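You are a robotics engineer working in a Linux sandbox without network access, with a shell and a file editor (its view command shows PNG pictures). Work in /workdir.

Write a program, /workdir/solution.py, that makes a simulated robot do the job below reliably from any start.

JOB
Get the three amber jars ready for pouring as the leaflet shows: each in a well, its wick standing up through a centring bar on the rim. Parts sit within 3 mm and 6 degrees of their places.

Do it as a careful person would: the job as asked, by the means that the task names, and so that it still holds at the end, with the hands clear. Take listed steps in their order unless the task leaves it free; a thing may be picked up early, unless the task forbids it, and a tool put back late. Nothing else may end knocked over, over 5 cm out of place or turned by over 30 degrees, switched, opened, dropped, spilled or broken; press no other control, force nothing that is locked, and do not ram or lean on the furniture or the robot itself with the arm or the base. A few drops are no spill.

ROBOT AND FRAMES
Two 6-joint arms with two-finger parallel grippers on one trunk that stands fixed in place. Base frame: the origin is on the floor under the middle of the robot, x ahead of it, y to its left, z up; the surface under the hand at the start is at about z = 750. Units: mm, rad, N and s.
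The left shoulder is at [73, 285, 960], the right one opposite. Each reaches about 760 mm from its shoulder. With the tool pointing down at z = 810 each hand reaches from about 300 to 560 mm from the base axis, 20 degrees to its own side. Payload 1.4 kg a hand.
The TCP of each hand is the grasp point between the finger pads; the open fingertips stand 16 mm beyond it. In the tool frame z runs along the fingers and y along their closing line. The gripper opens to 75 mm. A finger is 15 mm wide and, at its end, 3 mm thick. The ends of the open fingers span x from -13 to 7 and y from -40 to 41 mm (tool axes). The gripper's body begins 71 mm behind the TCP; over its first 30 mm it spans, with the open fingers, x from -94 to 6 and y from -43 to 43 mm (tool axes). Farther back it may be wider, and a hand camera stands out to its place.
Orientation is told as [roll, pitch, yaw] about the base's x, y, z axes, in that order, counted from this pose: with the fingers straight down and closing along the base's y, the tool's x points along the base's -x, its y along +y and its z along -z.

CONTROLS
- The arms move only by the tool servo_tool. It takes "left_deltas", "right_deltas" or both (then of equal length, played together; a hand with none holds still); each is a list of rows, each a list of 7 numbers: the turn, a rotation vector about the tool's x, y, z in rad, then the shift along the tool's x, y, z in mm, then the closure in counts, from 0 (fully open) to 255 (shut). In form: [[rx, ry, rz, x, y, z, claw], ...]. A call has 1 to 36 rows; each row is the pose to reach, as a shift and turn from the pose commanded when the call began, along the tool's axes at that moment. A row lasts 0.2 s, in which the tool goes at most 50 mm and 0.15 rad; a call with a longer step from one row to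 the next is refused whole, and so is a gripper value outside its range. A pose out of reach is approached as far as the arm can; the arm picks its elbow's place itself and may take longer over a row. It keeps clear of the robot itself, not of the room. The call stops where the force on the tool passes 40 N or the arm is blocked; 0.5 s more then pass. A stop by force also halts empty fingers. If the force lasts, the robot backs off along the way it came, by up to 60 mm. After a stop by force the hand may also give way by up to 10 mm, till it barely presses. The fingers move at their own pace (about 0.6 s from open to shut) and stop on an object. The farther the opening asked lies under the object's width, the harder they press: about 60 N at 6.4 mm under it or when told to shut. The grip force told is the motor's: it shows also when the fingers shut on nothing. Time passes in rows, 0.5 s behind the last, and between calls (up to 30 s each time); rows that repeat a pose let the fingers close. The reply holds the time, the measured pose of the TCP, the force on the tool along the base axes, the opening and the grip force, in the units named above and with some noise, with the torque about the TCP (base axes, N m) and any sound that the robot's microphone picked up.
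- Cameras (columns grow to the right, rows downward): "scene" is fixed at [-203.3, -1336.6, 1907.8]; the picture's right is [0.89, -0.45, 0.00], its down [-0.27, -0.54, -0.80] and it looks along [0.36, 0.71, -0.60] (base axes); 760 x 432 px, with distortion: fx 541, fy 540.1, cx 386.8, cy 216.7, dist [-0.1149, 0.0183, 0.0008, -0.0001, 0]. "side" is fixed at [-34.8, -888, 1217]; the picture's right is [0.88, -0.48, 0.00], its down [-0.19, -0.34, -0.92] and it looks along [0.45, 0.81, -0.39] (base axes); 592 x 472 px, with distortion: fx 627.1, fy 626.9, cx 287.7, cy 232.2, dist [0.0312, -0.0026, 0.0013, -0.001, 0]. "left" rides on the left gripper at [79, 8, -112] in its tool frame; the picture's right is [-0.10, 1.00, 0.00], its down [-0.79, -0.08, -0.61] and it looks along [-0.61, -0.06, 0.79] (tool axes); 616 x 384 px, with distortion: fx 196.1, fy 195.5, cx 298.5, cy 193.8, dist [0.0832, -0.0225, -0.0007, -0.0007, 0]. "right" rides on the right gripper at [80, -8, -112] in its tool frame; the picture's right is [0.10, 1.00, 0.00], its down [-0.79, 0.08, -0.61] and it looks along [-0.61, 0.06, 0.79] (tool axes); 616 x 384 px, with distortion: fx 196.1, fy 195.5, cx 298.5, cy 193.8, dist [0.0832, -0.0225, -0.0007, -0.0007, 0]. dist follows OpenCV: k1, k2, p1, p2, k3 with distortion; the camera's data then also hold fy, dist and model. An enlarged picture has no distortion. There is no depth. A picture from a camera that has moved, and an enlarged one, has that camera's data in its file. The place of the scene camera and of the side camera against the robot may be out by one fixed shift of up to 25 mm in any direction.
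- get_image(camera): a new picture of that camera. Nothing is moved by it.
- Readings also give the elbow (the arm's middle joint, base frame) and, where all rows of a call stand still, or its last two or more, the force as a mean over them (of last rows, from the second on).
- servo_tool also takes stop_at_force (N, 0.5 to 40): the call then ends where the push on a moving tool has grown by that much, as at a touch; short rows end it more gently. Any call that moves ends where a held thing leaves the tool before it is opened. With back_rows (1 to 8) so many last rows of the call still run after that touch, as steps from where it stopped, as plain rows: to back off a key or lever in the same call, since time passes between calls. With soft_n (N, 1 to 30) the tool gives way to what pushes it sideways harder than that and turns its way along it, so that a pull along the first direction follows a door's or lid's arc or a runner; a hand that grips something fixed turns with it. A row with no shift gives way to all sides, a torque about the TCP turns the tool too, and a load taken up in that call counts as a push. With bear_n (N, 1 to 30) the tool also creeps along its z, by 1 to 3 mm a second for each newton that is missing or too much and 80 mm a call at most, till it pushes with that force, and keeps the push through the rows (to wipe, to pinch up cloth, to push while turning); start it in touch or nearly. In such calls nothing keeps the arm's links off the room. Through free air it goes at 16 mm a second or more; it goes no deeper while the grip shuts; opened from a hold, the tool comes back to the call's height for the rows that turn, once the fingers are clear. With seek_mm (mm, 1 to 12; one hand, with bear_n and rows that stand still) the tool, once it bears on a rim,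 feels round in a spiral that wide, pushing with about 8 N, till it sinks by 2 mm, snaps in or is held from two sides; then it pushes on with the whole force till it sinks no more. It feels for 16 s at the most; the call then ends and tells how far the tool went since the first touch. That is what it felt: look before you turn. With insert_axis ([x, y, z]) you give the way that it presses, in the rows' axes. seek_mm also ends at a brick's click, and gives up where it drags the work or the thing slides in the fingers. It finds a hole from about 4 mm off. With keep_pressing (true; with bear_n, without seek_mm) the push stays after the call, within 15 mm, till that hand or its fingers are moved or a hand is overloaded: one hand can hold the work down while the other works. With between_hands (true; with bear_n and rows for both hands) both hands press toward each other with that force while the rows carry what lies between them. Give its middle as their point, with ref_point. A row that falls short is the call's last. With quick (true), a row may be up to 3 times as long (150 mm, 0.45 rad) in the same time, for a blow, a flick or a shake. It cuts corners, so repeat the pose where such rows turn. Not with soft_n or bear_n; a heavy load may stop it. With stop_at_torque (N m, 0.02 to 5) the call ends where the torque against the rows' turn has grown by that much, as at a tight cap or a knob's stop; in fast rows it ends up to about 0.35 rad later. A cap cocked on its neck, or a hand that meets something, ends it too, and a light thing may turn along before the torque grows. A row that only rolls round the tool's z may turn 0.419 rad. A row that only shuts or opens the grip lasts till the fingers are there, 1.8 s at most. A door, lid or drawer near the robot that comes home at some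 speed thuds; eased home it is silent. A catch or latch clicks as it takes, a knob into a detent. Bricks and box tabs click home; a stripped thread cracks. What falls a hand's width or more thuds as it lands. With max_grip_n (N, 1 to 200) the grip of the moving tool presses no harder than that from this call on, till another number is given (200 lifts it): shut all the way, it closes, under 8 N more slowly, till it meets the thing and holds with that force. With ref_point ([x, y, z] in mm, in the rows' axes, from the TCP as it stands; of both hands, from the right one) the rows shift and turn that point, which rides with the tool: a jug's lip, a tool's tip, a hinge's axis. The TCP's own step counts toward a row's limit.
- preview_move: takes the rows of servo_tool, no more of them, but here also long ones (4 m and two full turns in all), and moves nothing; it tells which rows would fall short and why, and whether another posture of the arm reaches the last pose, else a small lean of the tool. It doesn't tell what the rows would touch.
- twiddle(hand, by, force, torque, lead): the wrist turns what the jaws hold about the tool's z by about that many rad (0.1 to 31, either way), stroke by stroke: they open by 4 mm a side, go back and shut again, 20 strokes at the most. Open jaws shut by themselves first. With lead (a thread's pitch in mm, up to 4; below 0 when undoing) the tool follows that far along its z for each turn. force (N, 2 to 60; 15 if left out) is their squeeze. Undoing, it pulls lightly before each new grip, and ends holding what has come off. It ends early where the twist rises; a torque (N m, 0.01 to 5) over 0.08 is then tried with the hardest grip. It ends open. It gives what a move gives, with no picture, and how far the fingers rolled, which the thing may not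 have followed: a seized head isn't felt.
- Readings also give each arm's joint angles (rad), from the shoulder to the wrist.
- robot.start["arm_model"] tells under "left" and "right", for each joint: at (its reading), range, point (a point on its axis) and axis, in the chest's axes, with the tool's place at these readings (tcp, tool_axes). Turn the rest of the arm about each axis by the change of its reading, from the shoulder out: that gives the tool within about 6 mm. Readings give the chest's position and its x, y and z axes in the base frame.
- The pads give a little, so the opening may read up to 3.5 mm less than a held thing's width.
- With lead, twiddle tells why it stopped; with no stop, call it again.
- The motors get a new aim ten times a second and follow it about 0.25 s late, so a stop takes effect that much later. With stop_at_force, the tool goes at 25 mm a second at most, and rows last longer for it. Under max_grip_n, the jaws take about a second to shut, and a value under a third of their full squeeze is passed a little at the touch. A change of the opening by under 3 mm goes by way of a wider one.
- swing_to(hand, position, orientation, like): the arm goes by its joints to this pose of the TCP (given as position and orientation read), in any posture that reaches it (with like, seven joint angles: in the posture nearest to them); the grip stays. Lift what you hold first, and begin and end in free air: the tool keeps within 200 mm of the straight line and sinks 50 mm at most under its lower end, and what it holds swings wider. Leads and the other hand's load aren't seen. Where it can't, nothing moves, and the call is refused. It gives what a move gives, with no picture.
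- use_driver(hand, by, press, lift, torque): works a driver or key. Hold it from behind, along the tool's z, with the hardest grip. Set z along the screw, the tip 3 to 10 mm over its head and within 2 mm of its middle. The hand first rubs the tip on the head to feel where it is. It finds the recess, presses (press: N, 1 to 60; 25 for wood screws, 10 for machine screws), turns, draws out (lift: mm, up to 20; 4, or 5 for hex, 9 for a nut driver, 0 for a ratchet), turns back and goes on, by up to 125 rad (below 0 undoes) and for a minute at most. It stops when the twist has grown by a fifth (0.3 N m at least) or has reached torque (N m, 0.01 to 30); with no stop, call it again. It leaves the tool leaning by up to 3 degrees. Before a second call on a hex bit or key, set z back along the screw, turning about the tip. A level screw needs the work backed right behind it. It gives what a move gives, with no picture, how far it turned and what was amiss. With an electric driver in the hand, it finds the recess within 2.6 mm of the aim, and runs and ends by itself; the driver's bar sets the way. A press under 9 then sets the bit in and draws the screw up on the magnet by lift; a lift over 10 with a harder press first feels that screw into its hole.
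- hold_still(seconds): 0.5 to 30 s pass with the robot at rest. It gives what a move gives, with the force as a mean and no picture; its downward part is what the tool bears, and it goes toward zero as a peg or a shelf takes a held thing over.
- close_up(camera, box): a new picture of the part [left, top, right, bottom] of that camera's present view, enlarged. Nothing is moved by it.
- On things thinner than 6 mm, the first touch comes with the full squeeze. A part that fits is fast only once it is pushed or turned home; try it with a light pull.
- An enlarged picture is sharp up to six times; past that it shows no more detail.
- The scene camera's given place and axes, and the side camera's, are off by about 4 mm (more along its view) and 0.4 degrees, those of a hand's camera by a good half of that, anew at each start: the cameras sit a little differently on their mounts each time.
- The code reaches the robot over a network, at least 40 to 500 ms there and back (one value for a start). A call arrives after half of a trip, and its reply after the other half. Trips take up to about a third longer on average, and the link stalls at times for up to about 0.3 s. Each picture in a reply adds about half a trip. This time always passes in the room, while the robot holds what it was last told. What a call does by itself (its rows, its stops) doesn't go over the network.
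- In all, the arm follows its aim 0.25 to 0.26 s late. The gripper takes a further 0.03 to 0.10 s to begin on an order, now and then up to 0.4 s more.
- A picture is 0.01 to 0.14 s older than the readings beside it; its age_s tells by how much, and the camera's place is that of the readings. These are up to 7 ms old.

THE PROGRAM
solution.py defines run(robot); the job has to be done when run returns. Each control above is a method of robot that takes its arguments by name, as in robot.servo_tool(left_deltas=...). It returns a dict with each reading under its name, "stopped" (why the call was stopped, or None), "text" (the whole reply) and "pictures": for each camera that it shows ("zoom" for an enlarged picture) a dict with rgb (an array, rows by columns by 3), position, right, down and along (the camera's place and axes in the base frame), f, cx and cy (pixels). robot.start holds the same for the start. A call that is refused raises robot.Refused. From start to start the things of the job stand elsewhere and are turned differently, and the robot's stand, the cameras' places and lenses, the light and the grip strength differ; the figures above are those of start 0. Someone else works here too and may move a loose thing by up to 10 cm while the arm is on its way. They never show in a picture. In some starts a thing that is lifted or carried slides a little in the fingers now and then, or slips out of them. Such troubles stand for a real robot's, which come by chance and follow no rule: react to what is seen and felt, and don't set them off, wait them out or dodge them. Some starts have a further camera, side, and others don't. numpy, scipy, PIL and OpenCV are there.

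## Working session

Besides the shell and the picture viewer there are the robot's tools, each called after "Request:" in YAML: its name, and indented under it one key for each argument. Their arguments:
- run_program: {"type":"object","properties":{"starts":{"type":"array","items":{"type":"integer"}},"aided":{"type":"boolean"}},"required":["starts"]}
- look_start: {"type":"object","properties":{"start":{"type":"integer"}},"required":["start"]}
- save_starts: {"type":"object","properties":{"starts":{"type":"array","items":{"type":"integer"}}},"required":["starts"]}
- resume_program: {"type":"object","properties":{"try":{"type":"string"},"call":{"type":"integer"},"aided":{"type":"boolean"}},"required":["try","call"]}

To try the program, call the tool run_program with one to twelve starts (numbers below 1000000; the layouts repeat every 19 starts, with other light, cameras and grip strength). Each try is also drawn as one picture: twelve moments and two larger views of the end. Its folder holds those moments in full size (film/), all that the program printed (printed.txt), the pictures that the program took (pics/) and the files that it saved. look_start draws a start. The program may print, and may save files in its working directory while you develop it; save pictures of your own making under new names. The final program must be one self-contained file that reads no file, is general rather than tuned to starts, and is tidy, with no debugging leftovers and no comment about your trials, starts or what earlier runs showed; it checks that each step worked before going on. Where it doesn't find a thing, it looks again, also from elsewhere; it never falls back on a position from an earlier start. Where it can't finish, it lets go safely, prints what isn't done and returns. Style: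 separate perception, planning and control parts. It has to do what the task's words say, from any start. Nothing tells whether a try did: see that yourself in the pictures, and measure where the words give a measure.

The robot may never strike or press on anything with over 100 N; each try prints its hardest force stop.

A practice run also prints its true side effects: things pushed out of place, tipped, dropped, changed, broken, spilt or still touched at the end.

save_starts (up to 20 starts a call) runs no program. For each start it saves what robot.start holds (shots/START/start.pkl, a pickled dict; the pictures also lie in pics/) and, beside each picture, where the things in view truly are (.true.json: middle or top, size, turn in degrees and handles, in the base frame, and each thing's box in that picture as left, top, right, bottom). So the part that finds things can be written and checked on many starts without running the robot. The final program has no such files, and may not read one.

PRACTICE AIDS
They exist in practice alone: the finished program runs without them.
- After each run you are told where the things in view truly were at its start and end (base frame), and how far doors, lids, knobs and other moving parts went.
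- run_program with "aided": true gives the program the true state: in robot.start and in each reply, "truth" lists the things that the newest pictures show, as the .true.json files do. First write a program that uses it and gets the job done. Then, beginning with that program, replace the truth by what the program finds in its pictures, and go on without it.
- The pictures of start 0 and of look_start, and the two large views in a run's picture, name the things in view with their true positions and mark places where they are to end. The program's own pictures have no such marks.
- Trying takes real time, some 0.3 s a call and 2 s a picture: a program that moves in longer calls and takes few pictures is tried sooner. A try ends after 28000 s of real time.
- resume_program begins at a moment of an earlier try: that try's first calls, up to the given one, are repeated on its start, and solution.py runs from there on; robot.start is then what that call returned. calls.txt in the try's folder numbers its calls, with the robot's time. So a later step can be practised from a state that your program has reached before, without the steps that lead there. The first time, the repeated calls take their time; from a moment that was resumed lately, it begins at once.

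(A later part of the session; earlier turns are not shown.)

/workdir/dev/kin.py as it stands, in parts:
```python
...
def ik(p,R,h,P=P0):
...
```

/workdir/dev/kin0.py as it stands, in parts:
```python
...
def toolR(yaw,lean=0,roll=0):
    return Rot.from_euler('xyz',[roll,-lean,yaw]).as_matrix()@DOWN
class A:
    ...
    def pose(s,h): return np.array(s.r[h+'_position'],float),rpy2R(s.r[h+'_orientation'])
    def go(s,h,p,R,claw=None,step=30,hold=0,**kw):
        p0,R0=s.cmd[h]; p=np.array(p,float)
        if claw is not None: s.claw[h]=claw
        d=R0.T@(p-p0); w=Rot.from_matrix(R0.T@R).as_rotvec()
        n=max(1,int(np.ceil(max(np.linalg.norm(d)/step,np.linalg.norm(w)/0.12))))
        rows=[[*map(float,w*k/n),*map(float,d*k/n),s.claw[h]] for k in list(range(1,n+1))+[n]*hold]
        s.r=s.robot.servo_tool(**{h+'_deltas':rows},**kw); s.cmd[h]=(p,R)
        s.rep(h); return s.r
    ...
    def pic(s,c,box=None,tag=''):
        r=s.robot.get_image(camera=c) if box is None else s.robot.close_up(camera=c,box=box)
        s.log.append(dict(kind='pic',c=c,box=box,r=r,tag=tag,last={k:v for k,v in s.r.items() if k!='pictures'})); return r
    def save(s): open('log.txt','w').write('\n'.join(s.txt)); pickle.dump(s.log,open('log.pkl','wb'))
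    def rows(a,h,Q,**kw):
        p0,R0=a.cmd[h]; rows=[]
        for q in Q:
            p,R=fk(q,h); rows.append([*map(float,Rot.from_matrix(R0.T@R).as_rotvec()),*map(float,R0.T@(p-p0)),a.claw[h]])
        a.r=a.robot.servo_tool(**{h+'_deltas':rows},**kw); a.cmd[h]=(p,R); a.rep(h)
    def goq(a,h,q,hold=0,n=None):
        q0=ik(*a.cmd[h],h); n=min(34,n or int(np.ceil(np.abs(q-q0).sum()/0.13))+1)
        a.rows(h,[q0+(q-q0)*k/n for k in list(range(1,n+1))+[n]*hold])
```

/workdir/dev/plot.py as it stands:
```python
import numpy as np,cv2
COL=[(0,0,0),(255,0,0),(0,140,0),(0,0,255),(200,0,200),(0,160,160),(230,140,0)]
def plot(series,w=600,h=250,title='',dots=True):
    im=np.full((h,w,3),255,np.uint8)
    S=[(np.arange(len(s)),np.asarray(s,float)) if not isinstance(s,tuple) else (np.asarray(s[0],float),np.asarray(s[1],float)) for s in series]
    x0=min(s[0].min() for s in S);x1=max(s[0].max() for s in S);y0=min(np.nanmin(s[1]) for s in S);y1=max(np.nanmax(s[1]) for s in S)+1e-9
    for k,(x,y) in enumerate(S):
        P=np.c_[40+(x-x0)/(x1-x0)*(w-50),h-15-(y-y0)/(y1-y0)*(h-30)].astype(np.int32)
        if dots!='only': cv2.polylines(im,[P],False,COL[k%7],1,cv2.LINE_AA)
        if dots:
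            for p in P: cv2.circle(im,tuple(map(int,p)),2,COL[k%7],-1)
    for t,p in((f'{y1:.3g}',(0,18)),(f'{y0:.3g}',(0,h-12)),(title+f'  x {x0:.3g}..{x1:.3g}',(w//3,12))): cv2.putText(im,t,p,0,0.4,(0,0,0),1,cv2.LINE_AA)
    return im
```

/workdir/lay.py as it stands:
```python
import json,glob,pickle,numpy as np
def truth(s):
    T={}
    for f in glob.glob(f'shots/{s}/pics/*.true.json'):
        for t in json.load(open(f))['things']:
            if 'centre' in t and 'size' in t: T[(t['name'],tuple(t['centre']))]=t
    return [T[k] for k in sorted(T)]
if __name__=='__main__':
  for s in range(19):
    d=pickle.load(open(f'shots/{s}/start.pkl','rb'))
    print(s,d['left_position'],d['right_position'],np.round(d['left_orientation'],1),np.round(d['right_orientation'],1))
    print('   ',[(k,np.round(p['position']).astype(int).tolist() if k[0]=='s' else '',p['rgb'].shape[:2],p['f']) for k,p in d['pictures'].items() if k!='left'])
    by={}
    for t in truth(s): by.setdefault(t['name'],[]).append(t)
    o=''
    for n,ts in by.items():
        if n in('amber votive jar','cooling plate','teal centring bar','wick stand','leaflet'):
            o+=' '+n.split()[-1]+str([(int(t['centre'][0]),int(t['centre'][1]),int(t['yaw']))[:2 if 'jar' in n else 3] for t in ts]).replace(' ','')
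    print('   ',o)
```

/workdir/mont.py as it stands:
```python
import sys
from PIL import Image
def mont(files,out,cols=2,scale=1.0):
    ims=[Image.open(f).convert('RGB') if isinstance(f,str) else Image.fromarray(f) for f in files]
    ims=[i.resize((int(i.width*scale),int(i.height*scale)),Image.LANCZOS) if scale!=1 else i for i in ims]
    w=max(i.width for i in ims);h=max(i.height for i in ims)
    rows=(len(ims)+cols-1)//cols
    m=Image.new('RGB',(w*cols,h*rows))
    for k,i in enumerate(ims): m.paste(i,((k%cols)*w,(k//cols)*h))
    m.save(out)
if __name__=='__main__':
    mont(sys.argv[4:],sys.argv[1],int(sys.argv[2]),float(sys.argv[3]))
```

View /workdir/pics/a.png

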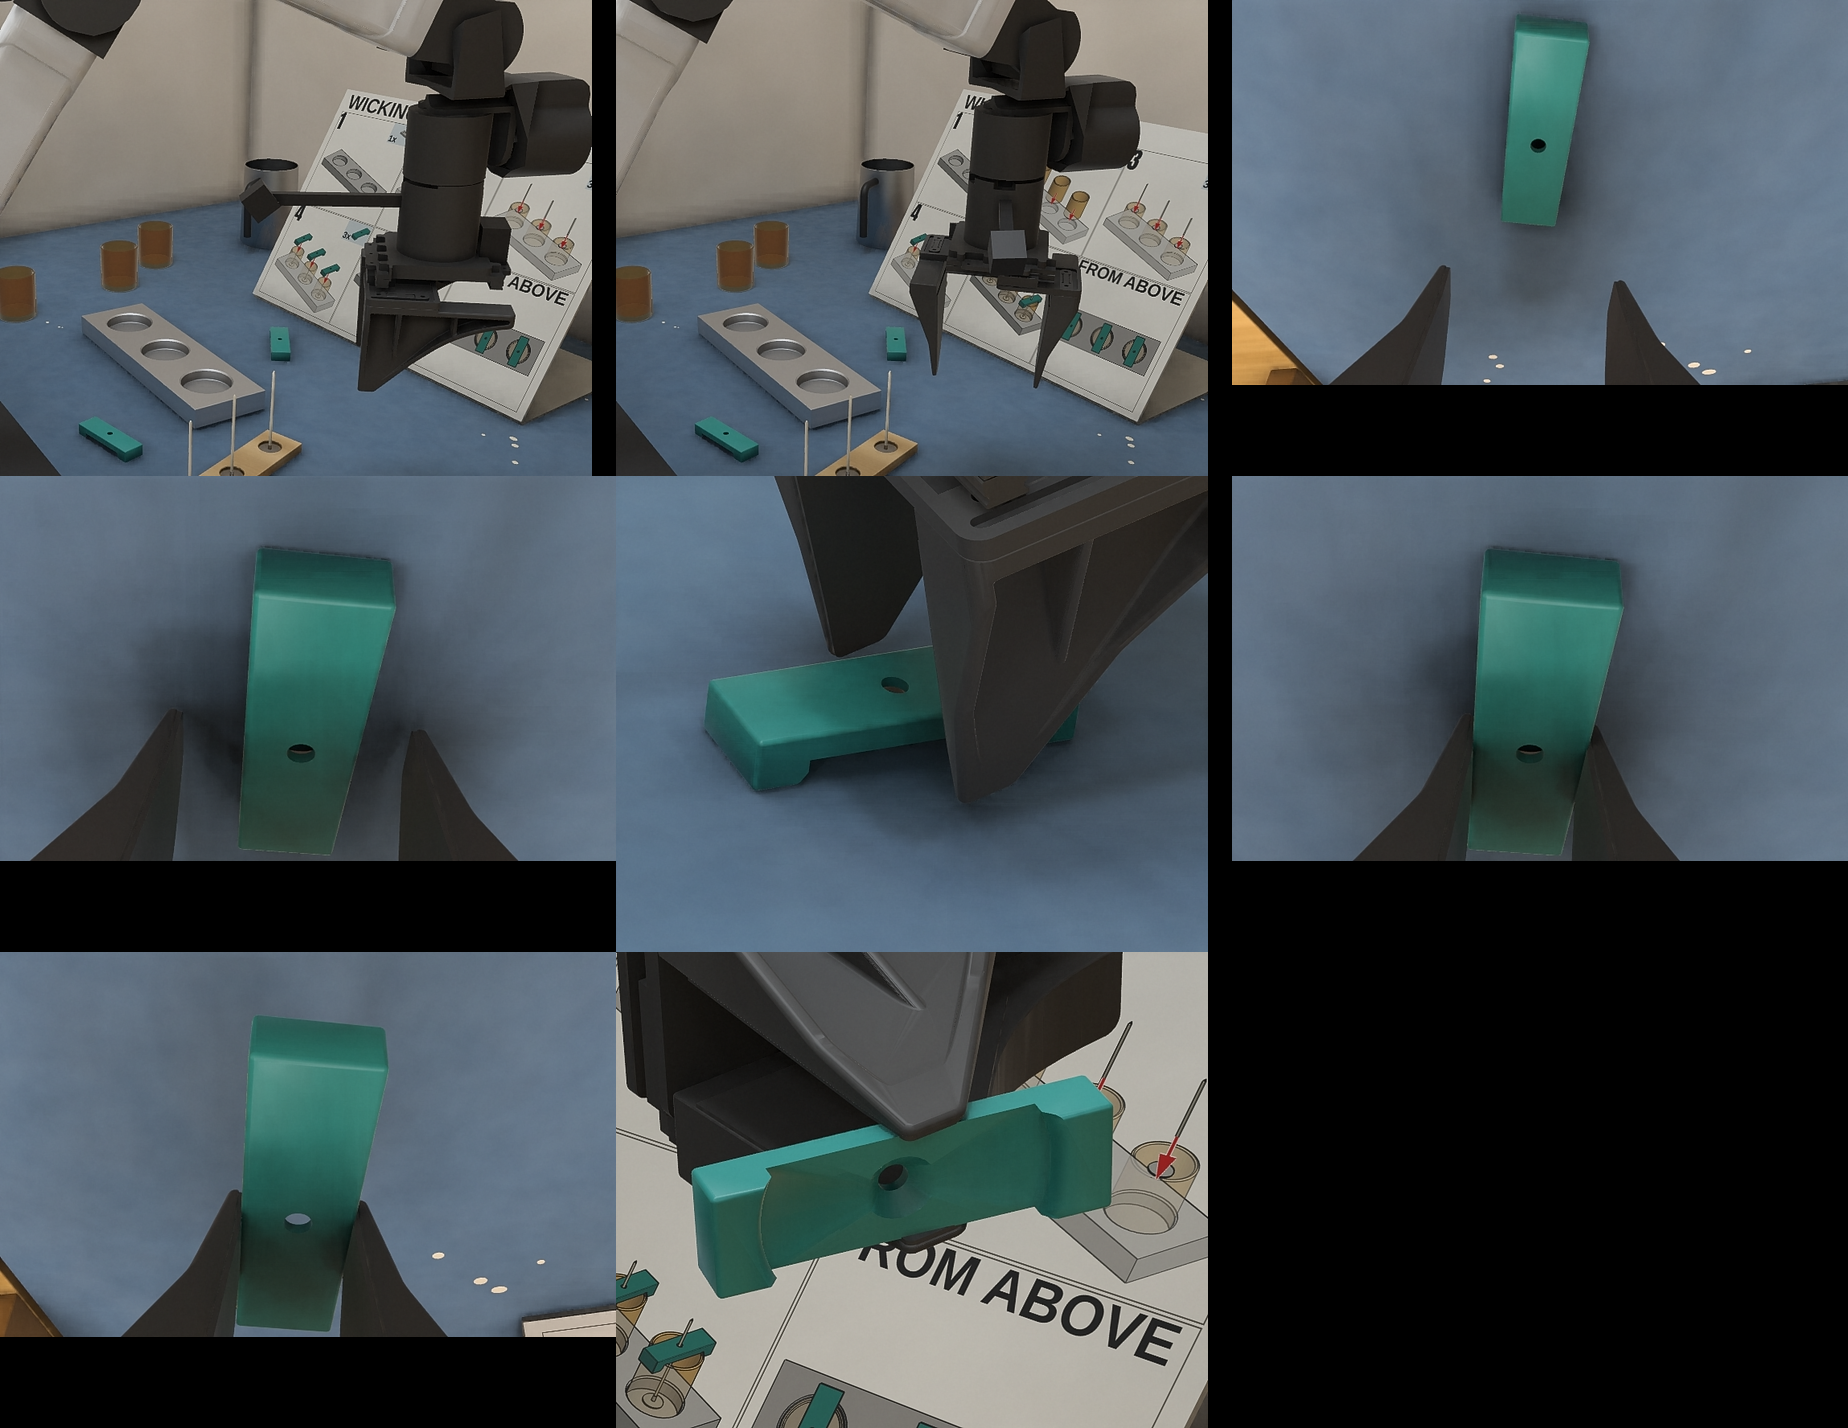

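```bash
cd /workdir; df -h . | tail -1
cat dev/kin.py dev/kin0.py > solution.py; cat >> solution.py <<'E'
B=np.array([4.7,14,9,8,7.3,7.3])*1e-3
def run(robot):
    a=A(robot)
    try: run2(robot,a)
    finally: a.save()
def run2(robot,a):
    d=np.radians; T=robot.start['truth']; up=np.array([0,0,1.])
    def settle(h,p,R):
        q=ik(p,R,h); q0=ik(*a.cmd[h],h)
        if np.abs(q-q0).sum()>.02: a.go(h,p,R,step=12)
        a.rows(h,[q+B*m*(-1)**i for i,m in enumerate(np.linspace(1.3,.4,8)) for _ in(0,1)]+[q])
    for h in('left','right'):
        a.pic(h,[150,100,450,287],'fingers')
    park={'left':ik(np.array([280,330,980.]),toolR(0),'left'),'right':ik(np.array([280,-400,980.]),toolR(0),'right')}
    for h in park: a.goq(h,park[h])
    for name,h,z,claw,lean,F in(('amber votive jar','left',798,0,20,30),('waxed votive wick','right',830,130,20,60),('teal centring bar','right',767,100,20,200)):
        b=np.array([60,300 if h=='left' else -300]); best=None
        for t in T:
            if t['name']!=name: continue
            v=np.array(t['centre'][:2])-b; yaw=np.arctan2(v[1],v[0])
            if 'bar' in name: yaw+=(d(t['yaw'])-yaw+np.pi/2)%np.pi-np.pi/2
            c=abs(np.linalg.norm(v)-(400 if 'wick' not in name else 300))
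            if best is None or c<best[0]: best=(c,np.array([*t['centre'][:2],z]),yaw)
        _,p,yaw=best; R=toolR(yaw,d(lean)); f=np.array([np.cos(yaw),np.sin(yaw),0]); a.claw[h]=claw; k=name.split()[-1]
        a.goq(h,ik(p+up*130-30*f,R,h))
        settle(h,p+up*70-20*f,R); a.pic(h,None,k+'full'); a.pic(h,[180,40,420,190],k+'look')
        settle(h,p+up*25,R); settle(h,p,R); a.pic(h,[180,60,420,210],k+'at')
        a.go(h,*a.cmd[h],claw=255,hold=3,max_grip_n=F); a.pic(h,[180,60,420,210],k+'shut')
        settle(h,p+up*40,R); a.pic(h,[180,60,420,210],k+'held')
        settle(h,p+up*5,R); settle(h,p,R); a.go(h,*a.cmd[h],claw=claw,hold=2); a.go(h,p+up*50,R,step=12); a.go(h,p+up*130-30*f,R)
        a.goq(h,park[h])
    a.pic('scene',None,'scene')
E
```

```text
/dev/vda        252G  1.7G   80G   3% /
```

Request:
run_program:
  starts: [0,2,3,7,10,14]
  aided: true

```text
start 0: the program ran to its end; ended at 144 s after 74 calls; force stops 0; side effects: none; picture: runs/007_start0/film.png
truly, at the start (base frame, mm): amber votive jar middle [487.0, 158.0, 779.0], turned 60.0 degrees; waxed votive wick middle [298.0, -349.0, 797.0], turned -70.0 degrees; teal centring bar middle [288.0, -217.0, 756.0], turned 103.0 degrees; amber votive jar middle [324.0, 129.0, 779.0], turned 97.0 degrees; waxed votive wick middle [355.0, -329.0, 797.0], turned -70.0 degrees; teal centring bar middle [561.0, -119.0, 756.0], turned 56.0 degrees; amber votive jar middle [576.0, 215.0, 779.0], turned -39.0 degrees; waxed votive wick middle [411.0, -308.0, 797.0], turned -70.0 degrees; teal centring bar middle [461.0, -478.0, 756.0], turned -15.0 degrees; wick stand middle [355.0, -329.0, 755.0], turned -70.0 degrees; cooling plate middle [415.0, -100.0, 762.0],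 turned -90.0 degrees
truly, at the end (base frame, mm): amber votive jar middle [485.0, 157.0, 779.0], turned 60.0 degrees; waxed votive wick middle [297.0, -348.0, 797.0], turned -70.0 degrees; teal centring bar middle [288.0, -217.0, 756.0], turned 103.0 degrees; amber votive jar middle [324.0, 129.0, 779.0], turned 97.0 degrees; waxed votive wick middle [310.0, -309.0, 758.0], turned -123.0 degrees; teal centring bar middle [561.0, -119.0, 756.0], turned 56.0 degrees; amber votive jar middle [576.0, 215.0, 779.0], turned -39.0 degrees; waxed votive wick middle [410.0, -307.0, 797.0], turned -70.0 degrees; teal centring bar middle [463.0, -477.0, 756.0], turned -15.0 degrees; wick stand middle [353.0, -328.0, 755.0], turned -70.0 degrees; cooling plate middle [415.0, -100.0, 762.0], turned -90.0 degrees; green plastic wax scraper middle [150.0, -730.0, 753.0], turned -85.0 degrees; blue dried flower middle [288.0, -754.0, 756.0], turned -161.0 degrees; blue dried flower middle [260.0, -755.0, 756.0], turned -150.0 degrees; blue dried flower middle [232.0, -755.0, 756.0], turned -132.0 degrees; yellow dried flower middle [402.0, -744.0, 756.0], turned -103.0 degrees

start 2: the program ran to its end; ended at 143 s after 74 calls; force stops 0; side effects: none; picture: runs/007_start2/film.png
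truly, at the start (base frame, mm): amber votive jar middle [504.0, 225.0, 779.0], turned -95.0 degrees; waxed votive wick middle [359.0, -318.0, 797.0], turned -78.0 degrees; teal centring bar middle [279.0, -31.0, 756.0], turned -5.0 degrees; amber votive jar middle [535.0, -20.0, 779.0], turned 52.0 degrees; waxed votive wick middle [417.0, -305.0, 797.0], turned -78.0 degrees; teal centring bar middle [431.0, -458.0, 756.0], turned -46.0 degrees; amber votive jar middle [350.0, 166.0, 779.0], turned -6.0 degrees; waxed votive wick middle [476.0, -293.0, 797.0], turned -78.0 degrees; teal centring bar middle [283.0, -345.0, 756.0], turned -96.0 degrees; cooling plate middle [415.0, -100.0, 762.0], turned -90.0 degrees; wick stand middle [417.0, -305.0, 755.0], turned -78.0 degrees; leaflet middle [711.0, -124.0, 883.0], turned -90.0 degrees
truly, at the end (base frame, mm): amber votive jar middle [507.0, 228.0, 779.0], turned -94.0 degrees; waxed votive wick middle [315.0, -291.0, 758.0], turned -129.0 degrees; teal centring bar middle [279.0, -31.0, 756.0], turned -5.0 degrees; amber votive jar middle [535.0, -20.0, 779.0], turned 52.0 degrees; waxed votive wick middle [416.0, -304.0, 797.0], turned -79.0 degrees; teal centring bar middle [438.0, -452.0, 756.0], turned -45.0 degrees; amber votive jar middle [350.0, 166.0, 779.0], turned -6.0 degrees; waxed votive wick middle [475.0, -293.0, 797.0], turned -79.0 degrees; teal centring bar middle [283.0, -345.0, 756.0], turned -96.0 degrees; wick stand middle [416.0, -304.0, 755.0], turned -79.0 degrees; cooling plate middle [415.0, -100.0, 762.0], turned -90.0 degrees; green plastic wax scraper middle [150.0, -730.0, 753.0], turned -85.0 degrees; blue dried flower middle [288.0, -754.0, 756.0], turned -161.0 degrees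; blue dried flower middle [260.0, -755.0, 756.0], turned -150.0 degrees; blue dried flower middle [232.0, -755.0, 756.0], turned -132.0 degrees; yellow dried flower middle [402.0, -744.0, 756.0], turned -103.0 degrees

start 3: the program ran to its end; ended at 148 s after 74 calls; force stops 0; side effects: none; picture: runs/007_start3/film.png
truly, at the start (base frame, mm): amber votive jar middle [566.0, 238.0, 779.0], turned -130.0 degrees; waxed votive wick middle [408.0, -344.0, 797.0], turned -68.0 degrees; teal centring bar middle [600.0, -322.0, 756.0], turned -139.0 degrees; amber votive jar middle [627.0, -155.0, 779.0], turned -89.0 degrees; waxed votive wick middle [464.0, -322.0, 797.0], turned -68.0 degrees; teal centring bar middle [390.0, -108.0, 756.0], turned -111.0 degrees; amber votive jar middle [408.0, 117.0, 779.0], turned -161.0 degrees; waxed votive wick middle [520.0, -299.0, 797.0], turned -68.0 degrees; teal centring bar middle [674.0, -245.0, 756.0], turned 81.0 degrees; green plastic wax scraper middle [250.0, -730.0, 753.0], turned -85.0 degrees; yellow sponge middle [160.0, -730.0, 763.0]; cream jar candle middle [60.0, -715.0, 784.0], turned 180.0 degrees; cooling plate middle [515.0, -100.0, 762.0], turned -90.0 degrees; blue dried flower middle [332.0, -755.0, 756.0], turned -132.0 degrees; blue dried flower middle [360.0, -755.0, 756.0], turned -150.0 degrees; wick stand middle [464.0, -322.0, 755.0], turned -68.0 degrees
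truly, at the end (base frame, mm): amber votive jar middle [566.0, 238.0, 779.0], turned -130.0 degrees; waxed votive wick middle [358.0, -333.0, 758.0], turned -106.0 degrees; teal centring bar middle [600.0, -322.0, 756.0], turned -139.0 degrees; amber votive jar middle [627.0, -155.0, 779.0], turned -89.0 degrees; waxed votive wick middle [462.0, -320.0, 797.0], turned -70.0 degrees; teal centring bar middle [392.0, -109.0, 756.0], turned -114.0 degrees; amber votive jar middle [406.0, 116.0, 779.0], turned -161.0 degrees; waxed votive wick middle [519.0, -299.0, 797.0], turned -71.0 degrees; teal centring bar middle [674.0, -245.0, 756.0], turned 81.0 degrees; wick stand middle [462.0, -320.0, 755.0], turned -69.0 degrees; green plastic wax scraper middle [250.0, -730.0, 753.0], turned -85.0 degrees; yellow sponge middle [160.0, -730.0, 763.0]; blue dried flower middle [332.0, -755.0, 756.0], turned -132.0 degrees; blue dried flower middle [360.0, -755.0, 756.0], turned -150.0 degrees; cooling plate middle [515.0, -100.0, 762.0], turned -90.0 degrees; blue dried flower middle [388.0, -754.0, 756.0], turned -161.0 degrees

start 7: the program ran to its end; ended at 155 s after 74 calls; force stops 0; side effects: none; picture: runs/007_start7/film.png
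truly, at the start (base frame, mm): amber votive jar middle [571.0, 191.0, 779.0], turned -146.0 degrees; waxed votive wick middle [344.0, -247.0, 797.0], turned -90.0 degrees; teal centring bar middle [235.0, -138.0, 756.0], turned 138.0 degrees; amber votive jar middle [413.0, 143.0, 779.0], turned -41.0 degrees; waxed votive wick middle [404.0, -247.0, 797.0], turned -90.0 degrees; teal centring bar middle [527.0, -144.0, 756.0], turned -105.0 degrees; amber votive jar middle [375.0, 271.0, 779.0], turned -47.0 degrees; waxed votive wick middle [464.0, -248.0, 797.0], turned -90.0 degrees; teal centring bar middle [260.0, -273.0, 756.0], turned 54.0 degrees; wick stand middle [404.0, -247.0, 755.0], turned -90.0 degrees; cooling plate middle [365.0, -50.0, 762.0], turned -90.0 degrees; leaflet middle [688.0, -97.0, 883.0], turned -95.0 degrees
truly, at the end (base frame, mm): amber votive jar middle [571.0, 191.0, 779.0], turned -146.0 degrees; waxed votive wick middle [297.0, -234.0, 758.0], turned -108.0 degrees; teal centring bar middle [235.0, -138.0, 756.0], turned 138.0 degrees; amber votive jar middle [411.0, 143.0, 779.0], turned -41.0 degrees; waxed votive wick middle [403.0, -248.0, 797.0], turned -90.0 degrees; teal centring bar middle [530.0, -143.0, 756.0], turned -103.0 degrees; amber votive jar middle [375.0, 271.0, 779.0], turned -47.0 degrees; waxed votive wick middle [463.0, -248.0, 797.0], turned -90.0 degrees; teal centring bar middle [260.0, -273.0, 756.0], turned 54.0 degrees; wick stand middle [403.0, -248.0, 755.0], turned -90.0 degrees; yellow dried flower middle [352.0, -694.0, 756.0], turned -103.0 degrees; blue dried flower middle [238.0, -704.0, 756.0], turned -161.0 degrees; yellow dried flower middle [380.0, -695.0, 756.0], turned -138.0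 degrees; yellow dried flower middle [367.0, -709.0, 761.0], turned -170.0 degrees; yellow dried flower middle [408.0, -695.0, 756.0], turned -136.0 degrees; blue dried flower middle [226.0, -720.0, 761.0], turned -163.0 degrees
truly, parts that move: yellow flower box lid turns from 0 (shut) to 115 (open) degrees: -0 at the start, -0 to -0 on the way, -0 at the end

start 10: the program ran to its end; ended at 154 s after 74 calls; force stops 0; side effects: none; picture: runs/007_start10/film.png
truly, at the start (base frame, mm): amber votive jar middle [394.0, 129.0, 779.0], turned 35.0 degrees; waxed votive wick middle [396.0, -351.0, 797.0], turned -60.0 degrees; teal centring bar middle [306.0, -54.0, 756.0], turned -121.0 degrees; amber votive jar middle [556.0, 197.0, 779.0], turned -10.0 degrees; waxed votive wick middle [448.0, -321.0, 797.0], turned -60.0 degrees; teal centring bar middle [287.0, -448.0, 756.0], turned -33.0 degrees; amber votive jar middle [458.0, 280.0, 779.0], turned -103.0 degrees; waxed votive wick middle [500.0, -291.0, 797.0], turned -60.0 degrees; teal centring bar middle [323.0, -185.0, 756.0], turned -135.0 degrees; cooling plate middle [415.0, -100.0, 762.0], turned -90.0 degrees; wick stand middle [448.0, -321.0, 755.0], turned -60.0 degrees; leaflet middle [650.0, -117.0, 883.0], turned -90.0 degrees
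truly, at the end (base frame, mm): amber votive jar middle [394.0, 129.0, 779.0], turned 35.0 degrees; waxed votive wick middle [348.0, -355.0, 758.0], turned -83.0 degrees; teal centring bar middle [314.0, -58.0, 756.0], turned -119.0 degrees; amber votive jar middle [556.0, 197.0, 779.0], turned -10.0 degrees; waxed votive wick middle [448.0, -319.0, 797.0], turned -61.0 degrees; teal centring bar middle [287.0, -448.0, 756.0], turned -33.0 degrees; amber votive jar middle [456.0, 280.0, 779.0], turned -103.0 degrees; waxed votive wick middle [500.0, -290.0, 797.0], turned -62.0 degrees; teal centring bar middle [323.0, -185.0, 756.0], turned -135.0 degrees; wick stand middle [448.0, -318.0, 755.0], turned -61.0 degrees; cooling plate middle [415.0, -100.0, 762.0], turned -90.0 degrees; blue dried flower middle [288.0, -754.0, 756.0], turned -161.0 degrees; blue dried flower middle [260.0, -755.0, 756.0], turned -150.0 degrees; blue dried flower middle [232.0, -755.0, 756.0], turned -132.0 degrees; yellow dried flower middle [402.0, -744.0, 756.0], turned -103.0 degrees; blue dried flower middle [276.0, -770.0, 761.0], turned -163.0 degrees

start 14: the program ran to its end; ended at 154 s after 74 calls; force stops 0; side effects: none; picture: runs/007_start14/film.png
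truly, at the start (base frame, mm): amber votive jar middle [324.0, 145.0, 779.0], turned -129.0 degrees; waxed votive wick middle [430.0, -250.0, 797.0], turned -86.0 degrees; teal centring bar middle [429.0, -382.0, 756.0], turned -95.0 degrees; amber votive jar middle [567.0, 48.0, 779.0], turned -111.0 degrees; waxed votive wick middle [490.0, -246.0, 797.0], turned -86.0 degrees; teal centring bar middle [586.0, -472.0, 756.0], turned 42.0 degrees; amber votive jar middle [576.0, -165.0, 779.0], turned -142.0 degrees; waxed votive wick middle [550.0, -242.0, 797.0], turned -86.0 degrees; teal centring bar middle [505.0, -332.0, 756.0], turned 175.0 degrees; cooling plate middle [465.0, -50.0, 762.0], turned -90.0 degrees; wick stand middle [490.0, -246.0, 755.0], turned -86.0 degrees
truly, at the end (base frame, mm): amber votive jar middle [329.0, 150.0, 779.0], turned -130.0 degrees; waxed votive wick middle [383.0, -261.0, 758.0], turned -73.0 degrees; teal centring bar middle [431.0, -381.0, 756.0], turned -95.0 degrees; amber votive jar middle [567.0, 48.0, 779.0], turned -111.0 degrees; waxed votive wick middle [488.0, -245.0, 797.0], turned -87.0 degrees; teal centring bar middle [586.0, -472.0, 756.0], turned 42.0 degrees; amber votive jar middle [576.0, -165.0, 779.0], turned -142.0 degrees; waxed votive wick middle [548.0, -242.0, 797.0], turned -87.0 degrees; teal centring bar middle [505.0, -332.0, 756.0], turned 175.0 degrees; wick stand middle [488.0, -245.0, 755.0], turned -87.0 degrees; green plastic wax scraper middle [200.0, -680.0, 753.0], turned -85.0 degrees; blue dried flower middle [282.0, -705.0, 756.0], turned -132.0 degrees; blue dried flower middle [310.0, -705.0, 756.0], turned -150.0 degrees; blue dried flower middle [338.0, -704.0,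 756.0], turned -161.0 degrees; blue dried flower middle [297.0, -720.0, 761.0], turned -172.0 degrees; blue dried flower middle [326.0, -720.0, 761.0], turned -163.0 degrees
truly, parts that move: blue flower box lid turns from 0 (shut) to 115 (open) degrees: -0 at the start, -0 to -0 on the way, -0 at the end
```

```bash
cd /workdir; cat > dev/show.py <<'E'
import pickle,sys,glob
sys.path.append('/workdir');from mont import mont
ims=[]
for f in sorted(glob.glob(sys.argv[2])):
    L=pickle.load(open(f+'/log.pkl','rb'))
    ims.append([list(l['r']['pictures'].values())[0]['rgb'][:,158:458] for l in L if l['kind']=='pic' and l['tag'] in sys.argv[3:]])
mont([r[j] for j in range(len(ims[0])) for r in ims],sys.argv[1],len(ims))
E
python dev/show.py pics/a.png 'runs/007*' jarlook jarheld;python dev/show.py pics/b.png 'runs/007*' wicklook wickheld; for r in runs/007*; do grep -o 'op .*' $r/log.txt | uniq | tr -d '\n' | sed 's/None//g;s/op //g'; echo; done
```

```text
74.9 50.9 74.9 37.0 1.2 37.2 45.1 21.1 46.1 
75.0 51.0 75.0 37.0 1.3 37.1 45.1 21.1 45.0 45.1 
75.0 51.8 51.7 74.7 37.0 1.1 1.2 1.1 1.2 37.2 45.2 21.1 46.1 
75.0 51.5 75.0 37.0 1.1 1.3 36.3 45.2 21.3 45.0 45.2 
74.9 51.3 74.9 36.9 1.1 37.2 45.2 21.3 46.0 
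75.0 51.1 75.0 37.0 1.1 1.3 36.3 45.3 21.3 45.3 
```

```bash
cd /workdir; python dev/show.py pics/b.png 'runs/007*' wicklook wickshut wickheld
```

```text
(no output)
```

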